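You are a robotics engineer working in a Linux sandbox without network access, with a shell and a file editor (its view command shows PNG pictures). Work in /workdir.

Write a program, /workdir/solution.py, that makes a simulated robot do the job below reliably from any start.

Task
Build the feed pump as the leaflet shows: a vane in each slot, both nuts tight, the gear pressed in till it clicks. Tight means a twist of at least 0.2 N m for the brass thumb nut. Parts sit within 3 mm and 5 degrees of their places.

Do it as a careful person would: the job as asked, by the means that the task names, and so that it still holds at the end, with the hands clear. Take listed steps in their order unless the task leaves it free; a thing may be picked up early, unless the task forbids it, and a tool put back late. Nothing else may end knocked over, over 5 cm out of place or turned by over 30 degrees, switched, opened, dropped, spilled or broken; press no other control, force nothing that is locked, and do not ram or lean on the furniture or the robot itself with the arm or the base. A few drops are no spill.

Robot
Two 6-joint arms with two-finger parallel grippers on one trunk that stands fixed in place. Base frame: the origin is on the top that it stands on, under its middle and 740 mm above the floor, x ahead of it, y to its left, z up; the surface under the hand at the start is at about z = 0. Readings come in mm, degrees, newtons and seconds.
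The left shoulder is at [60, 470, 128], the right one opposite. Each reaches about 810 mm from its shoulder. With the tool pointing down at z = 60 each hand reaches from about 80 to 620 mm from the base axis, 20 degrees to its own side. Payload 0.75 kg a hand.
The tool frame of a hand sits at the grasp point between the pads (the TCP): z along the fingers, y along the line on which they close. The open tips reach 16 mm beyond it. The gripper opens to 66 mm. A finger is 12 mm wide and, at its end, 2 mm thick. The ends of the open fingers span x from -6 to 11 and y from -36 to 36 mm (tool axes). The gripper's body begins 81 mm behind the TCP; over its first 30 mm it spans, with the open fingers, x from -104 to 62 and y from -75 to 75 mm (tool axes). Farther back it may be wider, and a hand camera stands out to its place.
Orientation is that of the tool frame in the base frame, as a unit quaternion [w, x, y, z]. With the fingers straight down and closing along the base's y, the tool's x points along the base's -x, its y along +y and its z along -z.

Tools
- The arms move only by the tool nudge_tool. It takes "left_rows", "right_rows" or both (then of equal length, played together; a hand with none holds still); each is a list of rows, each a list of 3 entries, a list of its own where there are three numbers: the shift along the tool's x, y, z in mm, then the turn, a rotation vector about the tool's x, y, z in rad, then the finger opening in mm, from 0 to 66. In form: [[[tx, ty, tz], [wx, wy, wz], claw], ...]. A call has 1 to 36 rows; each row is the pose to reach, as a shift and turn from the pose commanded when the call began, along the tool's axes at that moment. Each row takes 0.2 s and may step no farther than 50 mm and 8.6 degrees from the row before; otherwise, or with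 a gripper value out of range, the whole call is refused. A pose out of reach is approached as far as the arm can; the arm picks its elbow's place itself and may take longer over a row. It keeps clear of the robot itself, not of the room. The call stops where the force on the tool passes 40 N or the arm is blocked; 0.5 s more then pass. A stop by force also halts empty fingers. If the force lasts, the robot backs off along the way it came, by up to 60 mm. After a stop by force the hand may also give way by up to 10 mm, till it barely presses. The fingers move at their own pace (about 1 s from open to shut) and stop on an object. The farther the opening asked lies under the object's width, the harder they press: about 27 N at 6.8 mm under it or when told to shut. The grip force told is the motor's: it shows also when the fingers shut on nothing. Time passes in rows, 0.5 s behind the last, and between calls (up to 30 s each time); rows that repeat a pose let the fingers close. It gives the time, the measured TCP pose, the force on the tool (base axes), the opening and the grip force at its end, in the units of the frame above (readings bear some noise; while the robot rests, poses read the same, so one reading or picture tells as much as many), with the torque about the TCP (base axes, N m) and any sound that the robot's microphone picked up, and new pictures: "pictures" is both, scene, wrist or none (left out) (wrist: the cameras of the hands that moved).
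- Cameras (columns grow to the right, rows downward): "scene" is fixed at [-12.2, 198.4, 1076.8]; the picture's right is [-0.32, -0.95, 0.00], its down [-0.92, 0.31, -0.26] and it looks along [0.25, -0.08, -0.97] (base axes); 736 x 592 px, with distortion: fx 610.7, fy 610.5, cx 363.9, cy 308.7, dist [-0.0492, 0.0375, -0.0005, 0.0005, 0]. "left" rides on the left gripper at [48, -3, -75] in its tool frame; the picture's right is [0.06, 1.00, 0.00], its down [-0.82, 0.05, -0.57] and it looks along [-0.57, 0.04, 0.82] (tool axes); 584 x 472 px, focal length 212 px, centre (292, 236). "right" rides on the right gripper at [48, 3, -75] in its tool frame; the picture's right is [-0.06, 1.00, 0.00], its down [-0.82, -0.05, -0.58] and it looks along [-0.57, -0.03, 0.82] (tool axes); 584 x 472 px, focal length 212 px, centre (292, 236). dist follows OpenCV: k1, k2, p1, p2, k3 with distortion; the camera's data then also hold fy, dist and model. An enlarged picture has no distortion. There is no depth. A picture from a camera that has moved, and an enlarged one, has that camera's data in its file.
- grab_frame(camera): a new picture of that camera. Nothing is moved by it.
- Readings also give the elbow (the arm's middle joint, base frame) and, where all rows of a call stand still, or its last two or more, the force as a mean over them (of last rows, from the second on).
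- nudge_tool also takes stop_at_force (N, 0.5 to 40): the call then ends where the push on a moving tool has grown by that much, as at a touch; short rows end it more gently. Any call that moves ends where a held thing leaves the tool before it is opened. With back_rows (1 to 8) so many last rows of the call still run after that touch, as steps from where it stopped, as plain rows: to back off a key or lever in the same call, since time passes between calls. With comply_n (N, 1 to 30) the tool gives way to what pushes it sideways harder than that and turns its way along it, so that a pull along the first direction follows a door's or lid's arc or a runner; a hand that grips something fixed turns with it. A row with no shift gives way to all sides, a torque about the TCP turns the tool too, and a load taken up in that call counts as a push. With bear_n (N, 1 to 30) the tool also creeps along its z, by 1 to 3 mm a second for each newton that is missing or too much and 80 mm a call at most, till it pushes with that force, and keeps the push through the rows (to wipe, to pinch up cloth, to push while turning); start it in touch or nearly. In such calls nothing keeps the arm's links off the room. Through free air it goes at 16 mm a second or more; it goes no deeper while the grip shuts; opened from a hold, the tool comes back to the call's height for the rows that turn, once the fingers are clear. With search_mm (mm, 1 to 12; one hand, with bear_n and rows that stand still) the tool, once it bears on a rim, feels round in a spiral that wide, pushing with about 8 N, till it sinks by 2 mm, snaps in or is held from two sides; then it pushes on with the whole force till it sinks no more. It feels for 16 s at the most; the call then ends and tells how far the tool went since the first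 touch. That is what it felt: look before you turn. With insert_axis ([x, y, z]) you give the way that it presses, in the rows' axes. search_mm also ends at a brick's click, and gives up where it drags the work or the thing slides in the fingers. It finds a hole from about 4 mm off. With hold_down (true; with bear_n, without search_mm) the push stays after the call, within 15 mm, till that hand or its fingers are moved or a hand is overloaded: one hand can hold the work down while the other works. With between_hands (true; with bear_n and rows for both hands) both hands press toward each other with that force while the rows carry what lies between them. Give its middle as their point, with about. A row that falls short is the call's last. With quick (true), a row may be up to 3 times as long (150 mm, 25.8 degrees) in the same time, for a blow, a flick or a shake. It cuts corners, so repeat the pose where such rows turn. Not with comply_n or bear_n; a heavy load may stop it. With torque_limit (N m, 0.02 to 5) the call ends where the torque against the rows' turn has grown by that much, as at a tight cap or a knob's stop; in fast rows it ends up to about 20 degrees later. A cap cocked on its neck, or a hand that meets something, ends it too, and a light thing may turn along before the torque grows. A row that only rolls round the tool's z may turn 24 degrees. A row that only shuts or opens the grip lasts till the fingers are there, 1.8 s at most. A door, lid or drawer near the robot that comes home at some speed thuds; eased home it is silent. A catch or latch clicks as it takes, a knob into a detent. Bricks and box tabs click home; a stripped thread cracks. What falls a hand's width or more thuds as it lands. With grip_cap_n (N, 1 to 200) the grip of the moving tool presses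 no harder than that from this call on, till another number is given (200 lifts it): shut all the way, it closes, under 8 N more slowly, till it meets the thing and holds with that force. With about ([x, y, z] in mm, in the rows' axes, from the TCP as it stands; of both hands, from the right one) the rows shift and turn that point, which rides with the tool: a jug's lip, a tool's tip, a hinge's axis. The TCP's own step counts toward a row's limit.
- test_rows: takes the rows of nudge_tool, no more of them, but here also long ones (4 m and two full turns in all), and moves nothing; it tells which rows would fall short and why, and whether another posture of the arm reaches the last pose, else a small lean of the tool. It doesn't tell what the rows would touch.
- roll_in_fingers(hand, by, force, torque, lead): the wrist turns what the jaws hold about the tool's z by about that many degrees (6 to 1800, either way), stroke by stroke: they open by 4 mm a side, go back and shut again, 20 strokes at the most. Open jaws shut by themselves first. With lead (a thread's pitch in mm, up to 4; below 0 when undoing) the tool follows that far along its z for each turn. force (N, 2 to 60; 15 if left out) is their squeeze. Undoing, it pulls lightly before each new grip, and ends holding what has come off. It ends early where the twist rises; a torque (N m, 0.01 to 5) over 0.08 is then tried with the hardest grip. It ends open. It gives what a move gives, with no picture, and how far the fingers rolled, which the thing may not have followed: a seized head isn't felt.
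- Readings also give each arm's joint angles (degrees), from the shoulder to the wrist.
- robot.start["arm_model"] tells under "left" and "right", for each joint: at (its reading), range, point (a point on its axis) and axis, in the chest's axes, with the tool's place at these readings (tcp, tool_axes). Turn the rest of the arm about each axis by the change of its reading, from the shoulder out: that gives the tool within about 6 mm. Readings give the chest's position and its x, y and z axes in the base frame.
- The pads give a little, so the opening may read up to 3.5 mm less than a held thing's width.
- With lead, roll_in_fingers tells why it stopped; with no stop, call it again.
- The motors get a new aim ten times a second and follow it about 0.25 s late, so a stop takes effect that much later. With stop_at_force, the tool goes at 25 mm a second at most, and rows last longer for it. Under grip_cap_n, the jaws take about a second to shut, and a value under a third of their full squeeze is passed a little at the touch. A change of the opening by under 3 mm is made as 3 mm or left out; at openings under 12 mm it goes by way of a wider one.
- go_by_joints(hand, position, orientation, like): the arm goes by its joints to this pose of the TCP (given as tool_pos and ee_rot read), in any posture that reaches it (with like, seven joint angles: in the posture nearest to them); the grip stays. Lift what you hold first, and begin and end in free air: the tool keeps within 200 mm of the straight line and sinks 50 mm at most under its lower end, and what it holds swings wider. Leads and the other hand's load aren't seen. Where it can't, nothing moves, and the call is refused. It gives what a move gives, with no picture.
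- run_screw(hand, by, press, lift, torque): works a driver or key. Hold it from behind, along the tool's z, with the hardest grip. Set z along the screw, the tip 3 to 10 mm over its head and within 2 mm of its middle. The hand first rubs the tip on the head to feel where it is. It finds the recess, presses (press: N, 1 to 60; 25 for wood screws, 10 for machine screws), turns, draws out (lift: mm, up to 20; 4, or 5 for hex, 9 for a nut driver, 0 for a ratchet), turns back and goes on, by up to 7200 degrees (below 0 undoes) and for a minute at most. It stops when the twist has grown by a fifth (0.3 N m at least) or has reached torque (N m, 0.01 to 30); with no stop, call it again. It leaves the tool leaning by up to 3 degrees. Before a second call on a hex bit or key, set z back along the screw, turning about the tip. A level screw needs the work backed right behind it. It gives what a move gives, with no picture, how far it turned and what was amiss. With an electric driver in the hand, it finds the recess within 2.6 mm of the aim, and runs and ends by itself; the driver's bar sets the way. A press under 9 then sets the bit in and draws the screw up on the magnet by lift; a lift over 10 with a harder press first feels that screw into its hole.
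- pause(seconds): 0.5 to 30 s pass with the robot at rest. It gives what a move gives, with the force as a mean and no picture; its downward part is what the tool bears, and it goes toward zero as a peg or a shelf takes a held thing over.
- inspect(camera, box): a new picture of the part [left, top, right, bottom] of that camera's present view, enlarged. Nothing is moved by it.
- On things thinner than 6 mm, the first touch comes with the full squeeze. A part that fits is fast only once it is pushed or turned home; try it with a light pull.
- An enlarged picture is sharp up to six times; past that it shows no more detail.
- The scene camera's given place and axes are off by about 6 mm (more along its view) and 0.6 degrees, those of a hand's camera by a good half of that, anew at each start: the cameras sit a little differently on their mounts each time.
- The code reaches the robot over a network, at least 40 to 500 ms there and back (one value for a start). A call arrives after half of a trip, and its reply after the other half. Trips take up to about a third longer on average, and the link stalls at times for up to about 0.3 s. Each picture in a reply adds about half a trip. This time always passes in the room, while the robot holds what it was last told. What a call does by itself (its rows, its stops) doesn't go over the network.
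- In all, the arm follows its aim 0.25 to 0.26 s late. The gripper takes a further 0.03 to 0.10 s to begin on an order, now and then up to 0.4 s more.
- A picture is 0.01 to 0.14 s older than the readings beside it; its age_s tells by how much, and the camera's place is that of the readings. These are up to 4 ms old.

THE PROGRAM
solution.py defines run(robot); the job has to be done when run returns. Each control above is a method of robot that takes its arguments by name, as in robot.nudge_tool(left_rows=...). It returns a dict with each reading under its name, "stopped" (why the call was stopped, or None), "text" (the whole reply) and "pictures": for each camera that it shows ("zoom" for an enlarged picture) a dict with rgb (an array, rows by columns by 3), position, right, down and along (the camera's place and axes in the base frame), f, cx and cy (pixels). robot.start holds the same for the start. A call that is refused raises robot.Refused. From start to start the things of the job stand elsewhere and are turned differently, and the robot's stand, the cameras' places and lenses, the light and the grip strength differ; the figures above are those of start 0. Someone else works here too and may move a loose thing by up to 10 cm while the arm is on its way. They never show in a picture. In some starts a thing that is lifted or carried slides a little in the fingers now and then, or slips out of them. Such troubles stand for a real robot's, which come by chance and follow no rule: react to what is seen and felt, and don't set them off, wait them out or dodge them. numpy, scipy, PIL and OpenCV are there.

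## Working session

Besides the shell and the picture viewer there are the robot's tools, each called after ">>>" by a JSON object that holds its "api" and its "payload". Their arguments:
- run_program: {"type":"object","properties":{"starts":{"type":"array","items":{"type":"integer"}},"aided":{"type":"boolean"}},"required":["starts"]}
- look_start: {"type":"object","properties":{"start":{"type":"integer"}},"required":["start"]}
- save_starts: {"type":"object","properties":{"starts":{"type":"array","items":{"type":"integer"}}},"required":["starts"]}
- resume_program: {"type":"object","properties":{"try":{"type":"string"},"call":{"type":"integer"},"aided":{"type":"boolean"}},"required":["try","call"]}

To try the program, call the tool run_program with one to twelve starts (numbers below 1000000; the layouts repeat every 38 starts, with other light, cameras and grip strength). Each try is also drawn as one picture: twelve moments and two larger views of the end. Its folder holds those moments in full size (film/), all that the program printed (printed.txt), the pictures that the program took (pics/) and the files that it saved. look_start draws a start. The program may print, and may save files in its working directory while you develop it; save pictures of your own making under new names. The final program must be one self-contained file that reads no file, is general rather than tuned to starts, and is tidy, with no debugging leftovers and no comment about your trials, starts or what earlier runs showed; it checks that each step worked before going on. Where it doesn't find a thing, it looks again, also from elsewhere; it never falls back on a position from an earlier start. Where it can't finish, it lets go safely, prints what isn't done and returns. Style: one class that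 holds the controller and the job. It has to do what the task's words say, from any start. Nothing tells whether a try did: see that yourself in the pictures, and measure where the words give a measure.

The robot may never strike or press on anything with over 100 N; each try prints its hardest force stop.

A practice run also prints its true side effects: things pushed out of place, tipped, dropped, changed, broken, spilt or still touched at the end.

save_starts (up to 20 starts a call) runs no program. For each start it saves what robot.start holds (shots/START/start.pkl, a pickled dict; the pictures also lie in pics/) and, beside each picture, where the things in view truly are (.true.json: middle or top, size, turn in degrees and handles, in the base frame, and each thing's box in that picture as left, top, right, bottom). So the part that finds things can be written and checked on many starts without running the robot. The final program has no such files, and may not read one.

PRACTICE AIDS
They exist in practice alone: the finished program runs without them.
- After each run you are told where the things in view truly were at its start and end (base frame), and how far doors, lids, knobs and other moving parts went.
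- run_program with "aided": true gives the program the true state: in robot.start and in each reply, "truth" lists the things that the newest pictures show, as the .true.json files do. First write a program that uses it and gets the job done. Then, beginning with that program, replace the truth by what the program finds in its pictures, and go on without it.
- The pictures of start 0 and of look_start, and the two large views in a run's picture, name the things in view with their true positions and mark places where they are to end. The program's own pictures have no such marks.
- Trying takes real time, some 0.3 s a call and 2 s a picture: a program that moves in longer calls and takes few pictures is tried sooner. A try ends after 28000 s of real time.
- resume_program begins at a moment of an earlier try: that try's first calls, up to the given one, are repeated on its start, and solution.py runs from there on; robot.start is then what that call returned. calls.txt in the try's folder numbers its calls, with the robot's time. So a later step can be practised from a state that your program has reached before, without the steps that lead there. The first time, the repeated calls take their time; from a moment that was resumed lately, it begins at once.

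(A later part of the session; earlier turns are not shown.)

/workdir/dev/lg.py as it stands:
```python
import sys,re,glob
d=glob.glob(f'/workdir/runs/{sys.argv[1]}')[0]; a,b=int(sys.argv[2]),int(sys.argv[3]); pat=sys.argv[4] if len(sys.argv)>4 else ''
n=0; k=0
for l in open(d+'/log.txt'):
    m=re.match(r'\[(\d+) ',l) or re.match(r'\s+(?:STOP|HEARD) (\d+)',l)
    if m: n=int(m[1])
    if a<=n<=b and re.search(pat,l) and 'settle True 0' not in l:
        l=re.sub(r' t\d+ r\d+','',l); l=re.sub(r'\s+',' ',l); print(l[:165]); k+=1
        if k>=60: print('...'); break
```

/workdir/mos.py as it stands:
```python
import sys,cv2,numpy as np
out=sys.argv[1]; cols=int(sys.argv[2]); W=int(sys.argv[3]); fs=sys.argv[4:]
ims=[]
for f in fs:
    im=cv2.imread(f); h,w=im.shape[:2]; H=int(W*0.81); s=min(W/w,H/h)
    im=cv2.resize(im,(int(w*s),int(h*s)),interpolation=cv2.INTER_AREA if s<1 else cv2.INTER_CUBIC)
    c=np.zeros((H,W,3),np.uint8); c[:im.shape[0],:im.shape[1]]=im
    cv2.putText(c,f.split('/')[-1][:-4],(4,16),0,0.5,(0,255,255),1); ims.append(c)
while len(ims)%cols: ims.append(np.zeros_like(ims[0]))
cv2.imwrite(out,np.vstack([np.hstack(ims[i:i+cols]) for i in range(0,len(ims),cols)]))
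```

```bash
cd /workdir && python dev/lg.py 047_start207 404 428 | cut -c1-170 | grep -v -E "finds|ident|enter|CHECK"; echo; python dev/lg.py 047_start211 104 117 | cut -c1-170| grep -v -E "finds|ident|enter|CHECK"; echo; python dev/lg.py 047_start211 410 422 | cut -c1-170| grep -v -E "finds|ident|enter|CHECK";  echo; python dev/lg.py 047_start211 655 667 | cut -c1-170| grep -v -E "finds|ident|enter|CHECK"
```

```text
[404] LOOKED nut~1 
[404] STEP toss 
[406] sight l nut~1 True #231 score 0.73 seen 1.00 inn [-0.53 -0.41 1.59 -0.06 0.51 -0.33] at [343.8 406.6 0. 7.4] 
[408] sight l nut~1 True #232 score 0.82 seen 0.99 inn [ 0.01 -0.27 0.78 0.01 0.49 0.02] at [343.9 406.4 0. 7.4] 
[409] settle True 1 [-1.29 -0.07 0.22] -> [-0.58 -0.06 1.08 0.07 0.07 -0.18] 
[415] lower False 6 26.3 -> [-1.8 0.8 -5.4] [0.2, 2.2, 14.7] 
[416] TROUBLE RuntimeError('the fingers did not get hold of the nut') 
[419] STEP toss 
[421] sight l nut True #233 score 0.65 seen 1.00 inn [ 0.32 -0.53 -0.17 -0.02 -0.54 0. ] at [343.4 381.3 -0. -1.6] 
[423] sight l nut True #234 score 0.66 seen 1.00 inn [-0.22 -0.16 -3.89 0.45 -0.92 -0. ] at [343.2 381.2 -0. -3.8] 
[424] settle True 1 [-0.4 -0.26 -0.98] -> [ 0.4 -0.31 0.63 -0.07 -0.1 -0.29] 
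[426] lower False 2 19.7 -> [ -1.2 2.5 -17.9] [1.1, -0.6, 16.3] 
[427] TROUBLE RuntimeError('the fingers did not get hold of the nut') 

[108] settle True 6 [-2.02 -3.66 3.7 ] -> [-0.66 -0.74 0.51 0.24 -0.04 0.01] 
[110] lower True 2 27.0 -> [-2.6 -2.7 -0. ] [-0.3, -0.2, -1.8] 
[114] settle False 4 [-2.62 -2.68 -0.01] -> [-1.38 -1.02 0.43 -0.04 0.53 -0.12] 
[115] closed 13.3 
[116] TROUBLE RuntimeError('the fingers did not get hold of the rotor') 

[410] sight l rotor~2 False #199 score 0.61 seen 1.00 inn [ 0.25 4.86 10.04 1.3 -1.02 -0.13] at [37.7 54.3 0.3 11.2] 
[410] TROUBLE RuntimeError('the rotor is not where it was') 
[412] STEP toss 
[414] sight l nut~1 True #200 score 0.78 seen 1.00 inn [-1.13 -1.54 -2.7 0.36 0.31 0.54] at [367.2 231.2 -0. -55.3] 
[416] sight l nut~1 True #201 score 0.79 seen 1.00 inn [ 0.03 -0.33 -2.45 0.32 0.19 -0.23] at [367.1 231.2 -0.1 -55.4] 
[420] lower False 4 26.7 -> [-0.7 1.1 -9.2] [-6.1, 4.0, 15.8] 
[421] TROUBLE RuntimeError('the fingers did not get hold of the nut') 

[656] LOOKED nut~1 
[656] STEP toss 
[658] sight l nut~1 True #325 score 0.80 seen 1.00 inn [ 0.29 -1.12 -1.98 0.72 0.52 -0.29] at [366.7 229.9 -0. -55.4] 
[660] sight l nut~1 True #326 score 0.80 seen 1.00 inn [-0.9 0.42 -1.53 0.69 0.39 0.01] at [366.4 229.9 -0.1 -55.4] 
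[661] settle True 1 [-1.83 0.37 -1.42] -> [-0.97 0.04 -0.62 0.05 -0.04 -0.23] 
[665] lower False 4 25.8 -> [-1.9 0.3 -9.5] [-3.1, 1.7, 14.3] 
[666] TROUBLE RuntimeError('the fingers did not get hold of the nut') 
```

```bash
cd /workdir && python mos.py /tmp/m.png 4 420 runs/047_start207/f23[1-4]_* runs/047_start211/f20[01]_* runs/047_start211/f32[56]_*; python dev/lg.py 047_start211 95 108 | cut -c1-170| grep -v -E "finds|CHECK"
```

```text
[95] ident rotor -> rotor~2 #61 ['rotor~2 0.65/0.62', 'rotor 0.54/0.46', 'nut~1 0.38/0.17'] seen 1.00 [44. 48. 30.] 
[95] enter rotor True new [ 0.02 0.37 10.25 -1.05 0.06 0. ] 
[96] ident rotor -> None #62 ['gear~1 0.40/0.15', 'nut~1 0.36/0.10', 'nut 0.31/0.24'] seen 1.00 [ 4. -6. 19.] 
[97] ident rotor -> None #63 ['rotor~0 0.52/0.07', 'nut~0 0.25/0.08', 'nut~1 0.22/0.17'] seen 1.00 [268. 6. -12.] 
[98] ident rotor -> None #64 ['rotor~0 0.63/0.05', 'rotor 0.24/0.08', 'nut~1 0.24/0.17'] seen 1.00 [241. 30. 16.] 
[98] LOOKED rotor~2 
[98] STEP toss 
[100] sight l rotor~2 True #65 score 0.60 seen 1.00 inn [ 3.63 0.86 14.46 0.26 0.73 0.21] at [47.2 48.7 0.1 26. ] 
[102] sight l rotor~2 True #66 score 0.69 seen 1.00 inn [ 0.78 -1.11 1.74 0.55 -0.03 -0.25] at [48.2 48.1 0.1 26.6] 
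[108] settle True 6 [-2.02 -3.66 3.7 ] -> [-0.66 -0.74 0.51 0.24 -0.04 0.01] 
```

View /tmp/m.png

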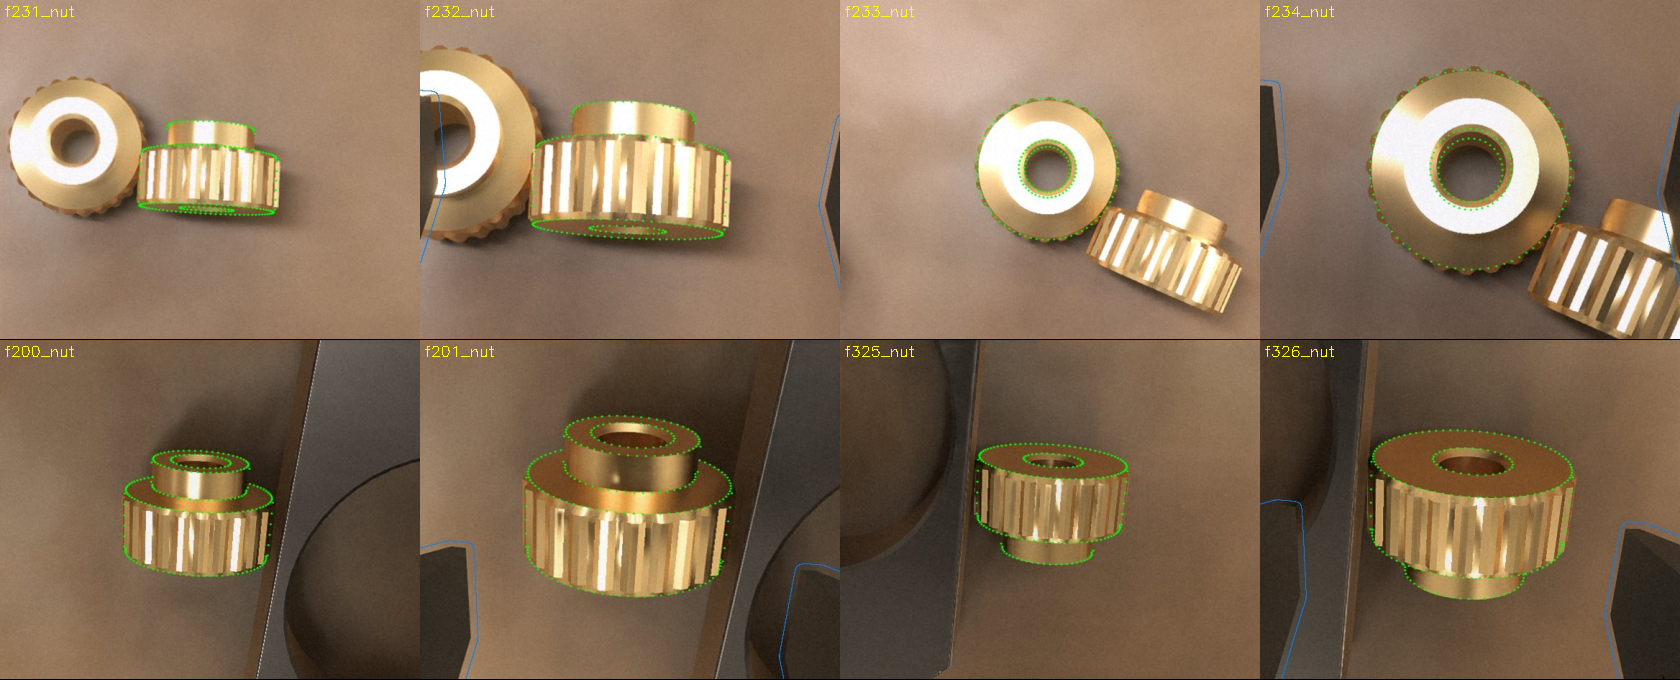

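```bash
cd /workdir && grep -B3 -E "TROUBLE.*(gear|nut) is not where" runs/047_*/log.txt | grep -E "sight" | sed -E 's/runs.047_start//; s/.log.txt.//; s/ t[0-9]+ r[0-9]+//' | cut -c1-170; grep -B4 -E "TROUBLE.*slipped" runs/047_*/log.txt | grep -E "closed|held|STOP|TROUB" | sed -E 's/runs.047_start//; s/.log.txt.//' | cut -c1-170
```

```text
207[559] sight l nut~0 False #302 score 0.07 seen 1.00 inn None at [379.9 557.    0.  -19.4]
207[560] sight l nut~0 False #303 score 0.09 seen 1.00 inn None at [379.9 557.    0.  -19.4]
207[668] sight l gear~2 True #363 score 0.57 seen 1.00 inn [ 0.33  0.25  2.69 -0.98  1.35 -0.01] at [305.5 425.    0.   -3.7]
207[670] sight l gear~2 False #364 score 0.19 seen 1.00 inn None at [305.5 425.    0.   -3.7]
207[671] sight l gear~2 False #365 score 0.35 seen 1.00 inn None at [305.5 425.    0.   -3.7]
207[728] sight l gear~2 False #403 score 0.33 seen 1.00 inn None at [304.9 425.5   0.   -5.2]
207[729] sight l gear~2 False #404 score 0.27 seen 1.00 inn None at [304.9 425.5   0.   -5.2]
207[747] sight l gear~2 False #418 score 0.32 seen 1.00 inn None at [306.2 424.8   0.   -1. ]
207[748] sight l gear~2 False #419 score 0.27 seen 1.00 inn None at [306.2 424.8   0.   -1. ]
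207[818] sight l nut~0 True #454 score 0.73 seen 1.00 inn [-0.43 -1.6   0.1   0.67  0.41  0.07] at [292.1 557.3   0.  119.9]
207[820] sight l nut~0 False #455 score 0.31 seen 1.00 inn None at [292.1 557.3   0.  119.9]
207[821] sight l nut~0 False #456 score 0.34 seen 1.00 inn None at [292.1 557.3   0.  119.9]
208[304] sight l gear~2 False #150 score 0.26 seen 1.00 inn None at [155.5  79.3   0.   -1.2]
208[305] sight l gear~2 False #151 score 0.25 seen 1.00 inn None at [155.5  79.3   0.   -1.2]
208[317] sight l gear~2 False #159 score 0.21 seen 1.00 inn None at [156.3  79.    0.  -11.4]
208[318] sight l gear~2 False #160 score 0.16 seen 1.00 inn None at [156.3  79.    0.  -11.4]
211[160] sight l nut True #83 score 0.79 seen 1.00 inn [ 0.15 -2.52 -0.77  0.26 -0.12 -0.  ] at [ 47.4 151.1  -0.    1.4]
211[162] sight l nut False #84 score 0.08 seen 1.00 inn None at [ 47.4 151.1  -0.    1.4]
211[163] sight l nut False #85 score 0.06 seen 1.00 inn None at [ 47.4 151.1  -0.    1.4]
213[106] sight l nut True #75 score 0.81 seen 1.00 inn [ 1.66 -1.27  1.86 -0.17 -0.24  0.  ] at [259.3 172.    0.   -0.3]
213[108] sight l nut False #76 score 0.08 seen 1.00 inn None at [259.3 172.    0.   -0.3]
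213[109] sight l nut False #77 score 0.11 seen 0.92 inn None at [259.3 172.    0.   -0.3]
214[98] sight r gear True #74 score 0.85 seen 1.00 inn [ 0.67  1.37  2.31  0.36 -0.3  -0.  ] at [121.3  -8.1   0.   -2.7]
214[100] sight r gear False #75 score 0.05 seen 1.00 inn None at [121.3  -8.1   0.   -2.7]
214[101] sight r gear False #76 score 0.13 seen 1.00 inn None at [121.3  -8.1   0.   -2.7]
215[107] sight r nut True #67 score 0.75 seen 1.00 inn [ 0.3   1.44  0.42 -0.8  -0.25  0.  ] at [ 181.7 -185.2   -0.    -1.5]
215[109] sight r nut False #68 score 0.12 seen 1.00 inn None at [ 181.7 -185.2   -0.    -1.5]
215[110] sight r nut False #69 score 0.07 seen 1.00 inn None at [ 181.7 -185.2   -0.    -1.5]
215[117] sight l gear~2 False #70 score 0.27 seen 1.00 inn None at [333.  409.2   0.   -9.1]
215[118] sight l gear~2 False #71 score 0.22 seen 1.00 inn None at [333.  409.2   0.   -9.1]
215[427] sight l gear~2 False #186 score 0.53 seen 1.00 inn [ 1.48  0.96  3.69 -4.1   2.6  -0.1 ] at [326.3 381.9   0.    1.6]
215[428] sight l gear~2 False #187 score 0.51 seen 1.00 inn [ 1.54  0.94  3.67 -4.07  2.61 -0.09] at [326.3 381.9   0.    1.6]
217[312] sight r gear~2 True #153 score 0.52 seen 1.00 inn [-2.7   1.72  0.8  -0.09 -2.84  0.  ] at [  82.9 -173.9   -0.    -7. ]
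217[314] sight r gear~2 False #154 score 0.29 seen 1.00 inn None at [  82.9 -173.9   -0.    -7. ]
217[315] sight r gear~2 False #155 score 0.36 seen 1.00 inn None at [  82.9 -173.9   -0.    -7. ]
217[798] sight r gear~2 True #382 score 0.53 seen 1.00 inn [-0.36  2.35 -1.05 -0.54  0.12 -0.  ] at [  59.1 -183.9   -0.1   -0.8]
217[800] sight r gear~2 False #383 score 0.22 seen 1.00 inn None at [  59.1 -183.9   -0.1   -0.8]
217[801] sight r gear~2 False #384 score 0.39 seen 1.00 inn None at [  59.1 -183.9   -0.1   -0.8]
218[68] sight r nut True #55 score 0.60 seen 1.00 inn [-1.03  7.38  2.57  0.14 -0.24 -0.  ] at [449.7 -65.4   0.    2.7]
218[70] sight r nut False #56 score 0.09 seen 1.00 inn None at [449.7 -65.4   0.    2.7]
218[71] sight r nut False #57 score 0.11 seen 0.93 inn None at [449.7 -65.4   0.    2.7]
218[298] sight l nut True #150 score 0.47 seen 1.00 inn [ 0.78  0.02  0.7   0.05 -0.42 -0.  ] at [530.9 348.9   0.   -1.6]
218[300] sight l nut False #151 score 0.19 seen 1.00 inn None at [530.9 348.9   0.   -1.6]
218[301] sight l nut False #152 score 0.15 seen 1.00 inn None at [530.9 348.9   0.   -1.6]
218[306] sight l gear~2 False #153 score 0.30 seen 1.00 inn None at [452.9 528.6   0.   -7.8]
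218[307] sight l gear~2 False #154 score 0.34 seen 1.00 inn None at [452.9 528.6   0.   -7.8]
218[324] sight l gear~2 False #165 score 0.28 seen 1.00 inn None at [452.8 528.4   0.   -0.4]
218[325] sight l gear~2 False #166 score 0.17 seen 1.00 inn None at [452.8 528.4   0.   -0.4]
218[393] sight l gear~2 False #195 score 0.16 seen 1.00 inn None at [454.4 527.3   0.   10.5]
218[394] sight l gear~2 False #196 score 0.29 seen 1.00 inn None at [454.4 527.3   0.   10.5]
211[800 t1511 r1574] closed 24.4
211[801 t1511 r1574] held nut True #395 score 0.64 ref change [-0.4  -0.02  1.22  0.21 -1.12  0.38] w 24.4
211   STOP 803 nudge_tool stopped in row 21 (left hand): the held thing left the tool; the commanded pose is now the measured one
211[803 t1518 r1580] TROUBLE RuntimeError('the nut slipped out')
213[182 t396 r384] closed 24.6
213[183 t396 r385] held nut True #125 score 0.77 ref change [ 0.14 -0.04  0.16  0.35  0.13 -0.13] w 24.6
213   STOP 185 nudge_tool stopped in row 17 (left hand): the held thing left the tool; the commanded pose is now the measured one
213[185 t402 r389] TROUBLE RuntimeError('the nut slipped out')
215[398 t712 r679] held nut True #182 score 0.77 ref change [ 0.11 -0.02  0.57  0.03  0.52 -0.04] w 24.5
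215[399 t714 r682] TROUBLE RuntimeError('no toss')
215   STOP 401 nudge_tool stopped in row 8 (right hand): the held thing left the tool; the commanded pose is now the measured one
215[401 t717 r685] TROUBLE RuntimeError('the nut slipped out')
215[417 t747 r706] closed 41.3
215[418 t747 r706] held rotor True #185 score 0.68 ref change [ 0.1   0.1   0.13 -0.08 -0.07 -0.23] w 41.3
215   STOP 420 nudge_tool stopped in row 14 (left hand): the held thing left the tool; the commanded pose is now the measured one
215[420 t752 r711] TROUBLE RuntimeError('the rotor slipped out')
215[724 t1299 r1355] closed 24.6
215[725 t1299 r1356] held nut True #346 score 0.73 ref change [-0.46 -0.02  0.72 -0.01  0.26 -0.01] w 24.6
215   STOP 727 nudge_tool stopped in row 8 (left hand): the held thing left the tool; the commanded pose is now the measured one
215[727 t1304 r1361] TROUBLE RuntimeError('the nut slipped out')
215[745 t1336 r1383] closed 33.8
215[746 t1336 r1383] held gear True #349 score 0.50 ref change [-0.13  0.02 -0.28  0.19  0.04 -0.  ] w 33.8
215   STOP 748 nudge_tool stopped in row 6 (left hand): the held thing left the tool; the commanded pose is now the measured one
215[748 t1340 r1387] TROUBLE RuntimeError('the gear slipped out')
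217[459 t841 r885] closed 24.8
217[460 t841 r886] held nut True #231 score 0.68 ref change [-0.15 -0.05 -0.2  -0.08  0.31 -0.15] w 24.8
217   STOP 462 nudge_tool stopped in row 6 (left hand): the held thing left the tool; the commanded pose is now the measured one
217[462 t845 r889] TROUBLE RuntimeError('the nut slipped out')
```

```bash
cd /workdir; ls; ls src dev runs | head -150; wc -l src/*.py pump.py
```

```text
__pycache__
dev
mos.py
pics
pump.py
runs
shots
show_layouts.py
solution.py
src
src_036
src_043
src_046
start0
dev:
__pycache__
a_flip.py
an1.py
an2.py
an3.py
an4.py
arm0.py
build.sh
bundle.py
calfit.py
dbg.py
drv.py
edit.py
exp_dips.py
exp_drop.py
exp_full.py
exp_mast.py
exp_res.py
exp_stack.py
exp_survey.py
exp_toss.py
exp_twist.py
exp_wring.py
fit0.py
kin.py
lg.py
mk_flip.py
mk_held.py
mock.py
mod0.py
names.py
o_flip.py
plays.py
plot.py
replay.py
res.py
shapes.py
slips.py
summ.py
sv.py
t_cover.py
t_det.py
t_flip.py
t_held.py
t_ident.py
t_mask.py
t_plan.py
tw.py
util.py
v_flip.py

runs:
002_start1
004_start1
005_start1
006_start17
007_start1
008_start1
008_start39
009_start1
010_start1
010_start11
010_start30
010_start37
011_start1
011_start39
012_start1
013_start1
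013_start21
013_start29
013_start32
014_start1
014_start32
015_start1
015_start32
016_start1
016_start32
017_start1
017_start21
017_start32
018_start1
018_start32
019_start1
019_start32
020_start70
021_start70
022_start70
023_start70
024_start40
025_start40
026_start41
026_start43
026_start44
026_start46
026_start48
026_start52
026_start56
026_start59
026_start63
026_start66
026_start71
027_start48
028_start48
029_start39
029_start48
029_start59
029_start72
030_start48
031_start48
032_start48
032_start77
032_start78
032_start84
032_start87
032_start95
033_start95
034_start84
035_start77
036_start104
036_start110
036_start111
036_start113
036_start77
036_start78
036_start81
036_start85
036_start92
036_start94
036_start97
036_start99
037_start77
038_start77
039_start114
039_start115
039_start116
039_start118
039_start119
039_start121
039_start126
039_start127
039_start129
039_start134
039_start136
039_start138
040_start115
040_start116
040_start119
041_start115
042_start152
   314 src/a_geometry.py
   306 src/b_vision.py
   538 src/c_arm.py
   230 src/d_survey.py
   163 src/e_plan.py
   391 src/f_job.py
  1942 pump.py
  3884 total
```

```bash
cd /workdir; cat src/a_geometry.py
```

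```text
"""Builds the feed pump. Lengths are in mm, angles in rad, poses are 4 x 4 matrices."""
from collections import Counter
from itertools import combinations
from types import SimpleNamespace as Record

import cv2
import numpy as np

DEG = np.pi / 180
HANDS = ('left', 'right')
JOINTS = [0, 1, 3, 4, 5, 6]


# ---------------------------------------------------------------- poses

def rotation(vector):
    return cv2.Rodrigues(np.asarray(vector, float))[0]


def rotation_vector(R):
    return cv2.Rodrigues(np.ascontiguousarray(R))[0].ravel()


def pose(position=(0, 0, 0), R=np.eye(3)):
    T = np.eye(4)
    T[:3, :3], T[:3, 3] = R, position
    return T


def upright(x=0, y=0, z=0, yaw=0):
    return pose((x, y, z), rotation((0, 0, yaw)))


def inverse(T):
    return pose(-T[:3, :3].T @ T[:3, 3], T[:3, :3].T)


def carry(T, points):
    return np.asarray(points, float) @ T[:3, :3].T + T[:3, 3]


def difference(A, B):
    """The shift and the turn, in base axes, that lead from pose A to pose B."""
    return np.r_[B[:3, 3] - A[:3, 3], rotation_vector(B[:3, :3] @ A[:3, :3].T)]


def displaced(T, step):
    return pose(T[:3, 3] + step[:3], rotation(step[3:]) @ T[:3, :3])


def raised(T, height):
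    return upright(z=height) @ T


def backed_off(T, height):
    """A pose of the hand higher up on its way out: straight up or, by the mast or if canted, along the fingers."""
    if np.hypot(*T[:2, 3]) < 110 or abs(T[2, 1]) > .1:
        return pose(height * T[:3, 2] / T[2, 2]) @ T
    return raised(T, height)


def heading(T):
    return np.arctan2(T[1, 0], T[0, 0])


def wrapped(angle, period=2 * np.pi):
    return (angle + period / 2) % period - period / 2


def lever(arm):
    """Maps a shift and turn of one point to those of a point that lies `arm` further on."""
    L = np.eye(6)
    L[:3, 3:] = np.cross(np.eye(3), arm).T
    return L


def from_quaternion(quaternion):
    w, v = quaternion[0], np.array(quaternion[1:], float)
    size = np.linalg.norm(v)
    return rotation(v / max(size, 1e-9) * 2 * np.arctan2(size, w))


def to_quaternion(R):
    v = rotation_vector(R)
    angle = np.linalg.norm(v)
    return [float(c) for c in np.r_[np.cos(angle / 2), v / max(angle, 1e-9) * np.sin(angle / 2)]]


def tool_down(position, yaw, lean=0):
    """Fingers down and the camera's side toward `yaw`; a positive lean lowers that side."""
    return pose(position, rotation((0, 0, yaw)) @ rotation((0, lean, 0)) @ np.diag([1., -1, -1]))


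def upright_lean(grip):
    """The lean of the hand at which a part that it holds in this grip is upright."""
    return np.arctan2(-grip[0, 2], -grip[2, 2])


# ---------------------------------------------------------------- shapes of the parts

def line(a, b, step=1.5):
    """Edge samples as rows of point and direction."""
    a, b = np.array(a, float), np.array(b, float)
    length = np.linalg.norm(b - a)
    along = np.linspace(.6, length - .6, max(2, int(length / step)))[:, None]
    return np.c_[a + along * (b - a) / length, np.tile((b - a) / length, (len(along), 1))]


def ring(x, y, z, radius, step=1.):
    a = np.linspace(0, 2 * np.pi, max(12, int(2 * np.pi * radius / step)), endpoint=False)
    return np.c_[x + radius * np.cos(a), y + radius * np.sin(a), 0 * a + z, -np.sin(a), np.cos(a), 0 * a]


def loop(corners, z, step=1.5):
    return np.vstack([line([*a, z], [*b, z], step) for a, b in zip(corners, np.roll(corners, -1, 0))])


def oblong(a, b, chamfer=0):
    quarter = [(a, b - chamfer), (a - chamfer, b)] if chamfer else [(a, b)]
    half = quarter + [(-x, y) for x, y in quarter[::-1]]
    return np.array(half + [(-x, -y) for x, y in half], float)


def disc(x, y, radius):
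    return ring(x, y, 0, radius, radius / 3.2)[:, :2]


def prism(corners, low, high):
    """A convex solid: its corners, and its faces as rows of outward normal and offset."""
    side = np.roll(corners, -1, 0) - corners
    n = np.c_[side[:, 1], -side[:, 0]] / np.linalg.norm(side, axis=1)[:, None]
    faces = np.vstack([np.c_[n, 0 * n[:, 0], (n * corners).sum(1)], [0, 0, 1, high], [0, 0, -1, -low]])
    return Record(faces=faces, corners=np.array([(*c, z) for c in corners for z in (low, high)]))


def shape(top, edges, solids, rods=(), holes=(), period=2 * np.pi):
    """`rods` are upright cylinders (x, y, radius, low, high), `holes` run right through at (x, radius)."""
    edges = np.vstack(edges)
    corners = np.vstack([s.corners for s in solids] or [edges[:, :3]])
    return Record(top=top, edges=edges, solids=[s.faces for s in solids], corners=corners, rods=rods, holes=holes,
                  period=period, size=np.linalg.norm(edges[:, :2], axis=1).max(), rest=np.eye(4), askew=False)


def bore(x, top, radius, chamfer=.8, step=1.):
    return np.vstack([ring(x, 0, top, radius + chamfer, step), ring(x, 0, top - chamfer, radius, step)])


def plate_shape(top, centre_hole, marks=(), period=2 * np.pi):
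    outline, holes = oblong(48, 28, 9), [(-STUD_X, 4.45), (STUD_X, 4.45), centre_hole]
    edges = [loop(outline, top), loop(outline, 0), *marks] + [bore(x, top, r, step=.8 + r / 20) for x, r in holes]
    return shape(top, edges, [prism(outline, 0, top - .8)], holes=holes, period=period)


def block_shape():
    outline, studs = oblong(62, 36, 7), [(x, 0, 4, 63, 80) for x in (-STUD_X, STUD_X)]
    edges = [loop(outline, 31, 2), loop(outline, 0, 2), ring(BORE_X, 0, 31, 7.5)]
    edges += [ring(x, 0, z, radius, .6) for x in (-STUD_X, STUD_X) for z, radius in ((STUD_TOP, 2.8), (80.8, 4))]
    solids = [prism(outline, 0, 31)] + [prism(disc(x, 0, 4), 31, 80.8) for x in (-STUD_X, STUD_X)]
    return shape(31, edges, solids + [prism(oblong(82, 8), 7, 23)], studs)


def rotor_shape(face, *rings):
    """The rotor as seen on its slotted face at this height, with these further edges."""
    rim = ring(0, 0, face, 20.7)
    edges = [*rings, rim[np.abs(rim[:, :2]).min(1) > 4]]
    slot = [(20.5, 3.27, face), (8.05, 3.27, face), (8.05, -3.27, face), (20.5, -3.27, face)]
    for quarter in range(4):
        corners = carry(upright(yaw=quarter * np.pi / 2), slot)
        edges += [line(a, b, 1) for a, b in zip(corners, corners[1:])]
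    solids = [prism(disc(0, 0, 21), 20, 38), prism(disc(0, 0, 7), 0, 20)]
    return shape(39, edges, solids, [(0, 0, 21, 21, 38), (0, 0, 7, 1, 19)], period=np.pi / 2)


def box_shape(a, b, top, step=1.5):
    outline = oblong(a, b)
    edges = [loop(outline, top, step), loop(outline, 0, step)] + [line([*c, 0], [*c, top], step) for c in outline]
    return shape(top, edges, [prism(outline, 0, top)], period=np.pi)


def turned_shape(steps, rings):
    """A round part seen from any side: `steps` are (radius, low, high), `rings` are (height, radius)."""
    rings = rings + [(z, radius - .2) for radius, *ends in steps for z in ends]
    solids = [prism(disc(0, 0, radius - .3), low, high) for radius, low, high in steps]
    return shape(steps[-1][2], [ring(0, 0, *r) for r in rings], solids, [(0, 0, *step) for step in steps])


def tipped(form, R, period=2 * np.pi, askew=False):
    """The shape turned by R. It rests so on the table, unless it lies `askew` on or against something."""
    points = form.edges[:, :3] @ R.T
    low, high = points.min(0), points.max(0)
    rest = pose(np.r_[-(low + high)[:2] / 2, -low[2]], R)
    points = carry(rest, form.edges[:, :3])
    radii = np.hypot(points[:, 0], points[:, 1])
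    top = np.percentile(points[:, 2], 60) if period else points[radii > form.size - 1, 2].max()
    return Record(**dict(vars(form), rest=rest, period=period, top=top, size=max(form.size, radii.max()), askew=askew))


def fallen(form, tilt, roll=0, period=2 * np.pi):
    """The shape as it rests when it is rolled about its own axis and tipped over."""
    return tipped(form, rotation((0, tilt * DEG, 0)) @ rotation((0, 0, roll * DEG)), period)


STUD_X, STUD_TOP, BORE_X, REST_TOP = 37, 82, -3, 12
SHAPES = {
    'block': block_shape(),
    'plate': plate_shape(5, (BORE_X, 7.4), [ring(BORE_X, y, 5, 1.8) for y in (-17, 17)]),
    'liner': plate_shape(20, (0, 24.8), period=np.pi),
    'cover': plate_shape(10, (BORE_X, 5.6)),
    'rotor': rotor_shape(39, bore(0, 39, 5.3, .9)),
    'vane': box_shape(5.85, 2.35, 18.9, .7),
    'nut': shape(15, [ring(0, 0, 15, 12.25), bore(0, 15, 3.95, 1, .7)],
                 [prism(disc(0, 0, 13), 5, 14), prism(disc(0, 0, 8), 0, 5)], period=0),
    'gear': shape(41, [ring(0, 0, 41, 16.9), ring(0, 0, 41, 11.8)],
                  [prism(disc(0, 0, 17.5), 30, 41), prism(disc(0, 0, 4.8), 0, 30)], period=0),
}
ROUND = {
    'rotor': (turned_shape([(7, 0, 20), (21, 20, 39)], [(39, 6.2)]), 55),
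    'gear': (turned_shape([(4.8, 0, 28), (17, 28, 40)], [(40, 11.8), (42, 7)]), 65),
    'nut': (turned_shape([(8.1, 0, 4.2), (12.5, 5, 15)], [(0, 4.95), (15, 4.95)]), 46),
}
FALLEN = {kind: [fallen(form, slant), fallen(form, 90), fallen(form, 180, period=0)]
          for kind, (form, slant) in ROUND.items()}
FALLEN['rotor'][2] = fallen(rotor_shape(20, ring(0, 0, 0, 6.5), ring(0, 0, 38.5, 20.8)), 180, period=np.pi / 2)
FALLEN['vane'] = [fallen(SHAPES['vane'], 90, roll, np.pi) for roll in (0, 90)]

# A part's weight. How it is held: the height of the fingertips on it, their shift along the tool's x, the tool's
# headings. How it goes in: its foot's height on the block, the heights above that at which it enters and at which
# it comes to rest, the height of what is under the fingertips, the headings that suit, and how far to let go.
BOTH_WAYS, QUARTERS, ALL_ROUND = (np.arange(0, 360, step) * DEG for step in (180, 90, 30))
HANDLING = {kind: Record(**dict(zip(('weight', 'tips', 'shift', 'grips', 'seat', 'entry', 'landing', 'floor',
                                     'headings', 'release'), values))) for kind, values in {
    'plate': (2, -4.5, -3, BOTH_WAYS, 32, 50, 0, 33, [0], 10),
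    'liner': (4.5, 7, -3, BOTH_WAYS, 37, 45, 0, 32, BOTH_WAYS, 10),
    'rotor': (2, 29, 0, QUARTERS + 45 * DEG, 17, 20, 0, 57, QUARTERS, 6),
    'vane': (0, 11.5, 0, BOTH_WAYS, 37, 19, 0, 57, BOTH_WAYS, 4),
    'cover': (1.3, 1.8, -3, BOTH_WAYS, 57, 25, 0, 32, [0], 10),
    'nut': (.4, 4, 2.5, ALL_ROUND, 67, 15, 7.3, 67, ALL_ROUND, 10),
    'gear': (.7, 31, 0, ALL_ROUND, 42.5, 24.5, 1, 67, ALL_ROUND, 8),
}.items()}
MIDDLES = {'rotor': 30, 'vane': 9.45, 'nut': 10.5, 'gear': 34}
SLOT_RADIUS, SLOT_PLAY = 14.8, 1.4
LOOKALIKES = [('block',), ('vane',), ('plate', 'liner', 'cover'), ('rotor', 'nut', 'gear')]
KIT = ['block', 'plate', 'liner', 'rotor', 'vane', 'vane', 'vane', 'vane', 'cover', 'nut', 'nut', 'gear']


def flanks(rods, eye):
    """The outlines of upright cylinders as seen from `eye`."""
    edges = []
    for x, y, radius, low, high in rods:
        away = eye[:2] - (x, y)
        distance = np.linalg.norm(away)
        for side in (-1, 1) if distance > 1.5 * radius else ():
            a = np.arctan2(away[1], away[0]) + side * np.arccos(radius / distance)
            foot = (x + radius * np.cos(a), y + radius * np.sin(a))
            edges.append(line([*foot, low], [*foot, high]))
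    return edges


def concealed(points, eye, form, margin=0.):
    """Which points the shape, widened by `margin`, hides from `eye`; all in the shape's frame."""
    behind, rays = np.zeros(len(points), bool), eye - points
    for faces in form.solids:
        room = faces[:, 3] + margin * (faces[:, 2] == 0) - .02 - points @ faces[:, :3].T
        rate = rays @ faces[:, :3].T
        hit = room / np.where(np.abs(rate) < 1e-9, 1e-9, rate)
        behind |= np.where(rate < 0, hit, 0).max(1) < np.where(rate >= 0, hit, 1).min(1)
    for x, radius in form.holes:
        mouths = [points + rays * np.maximum((z - points[:, 2:]) / (rays[:, 2:] + 1e-9), 0) for z in (0, form.top - .8)]
        behind &= np.max([np.hypot(m[:, 0] - x, m[:, 1]) for m in mouths], axis=0) > radius - .1 - margin / 2
    return behind


def central(points):
    """Which points of a shape lie inside the outline that the plates share."""
    return np.hypot(points[:, 0], points[:, 1]) < 26.5


def surroundings(form, T, margin, chosen=slice(None)):
    """Points that enclose a shape, or the chosen part of it, at pose T with a margin."""
    points = carry(T, form.edges[chosen, :3])
    return np.vstack([points + (x, y, 0) for x, y in disc(0, 0, margin)])


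def gap_to(form, T, points):
    """How far the points are outside a shape at pose T; below zero inside."""
    local = carry(inverse(T), points)
    return np.min([(local @ faces[:, :3].T - faces[:, 3]).max(-1) for faces in form.solids], axis=0)


def visible_edges(form, T, eye):
    """The edge samples, in the shape's frame, that face `eye` when the shape has pose T."""
    eye = carry(inverse(T), eye)
    edges = np.vstack([form.edges] + flanks(form.rods, eye))
    return edges[~concealed(edges[:, :3], eye, form)]


def finger_corners(opening, side):
    """One finger's outline for its camera: outer edge, tip, inner edge (tool frame)."""
    corners = np.array([(12.5, 10.9, -4.6), (8.4, 1.8, 15.9), (8.4, 0, 15.9), (-1.5, 0, 16), (-16.3, 4.1, -24.6)])
    return (corners + (0, opening / 2, 0)) * (1, side, 1)


def hand_points(opening):
    """Points on the outside of the hand (tool frame), each with the room that it should have."""
    fingers = [(x, side * (opening / 2 + y), 16 - h, 2.5 + h / 20) for side in (-1, 1)
               for h in (0, 5, 10, 15, 20, 26, 33, 42, 56, 72)
               for x, y in ((8.4 + .2 * h, 2 + .44 * h), (-.1 * h, 2 + .44 * h), (-1.5 - .37 * h, .1 * h), (8.4, 0))]
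    outline = [(x, y) for x in (-104, -65, 62) for y in (-22, 0, 22)]
    outline += [(x, y) for x in (-35, 0, 35) for y in (-75, -48, 48, 75)]
    body = [(x, y, z, 15) for x, y in outline for z in (-81, -111)] + [(58, y, -68, 12) for y in (-22, 22)]
    wrist = [(x, y, z, 15) for x, y in disc(0, 0, 45)[::2] for z in (-150, -200)]
    return np.array(fingers + body + wrist)
```

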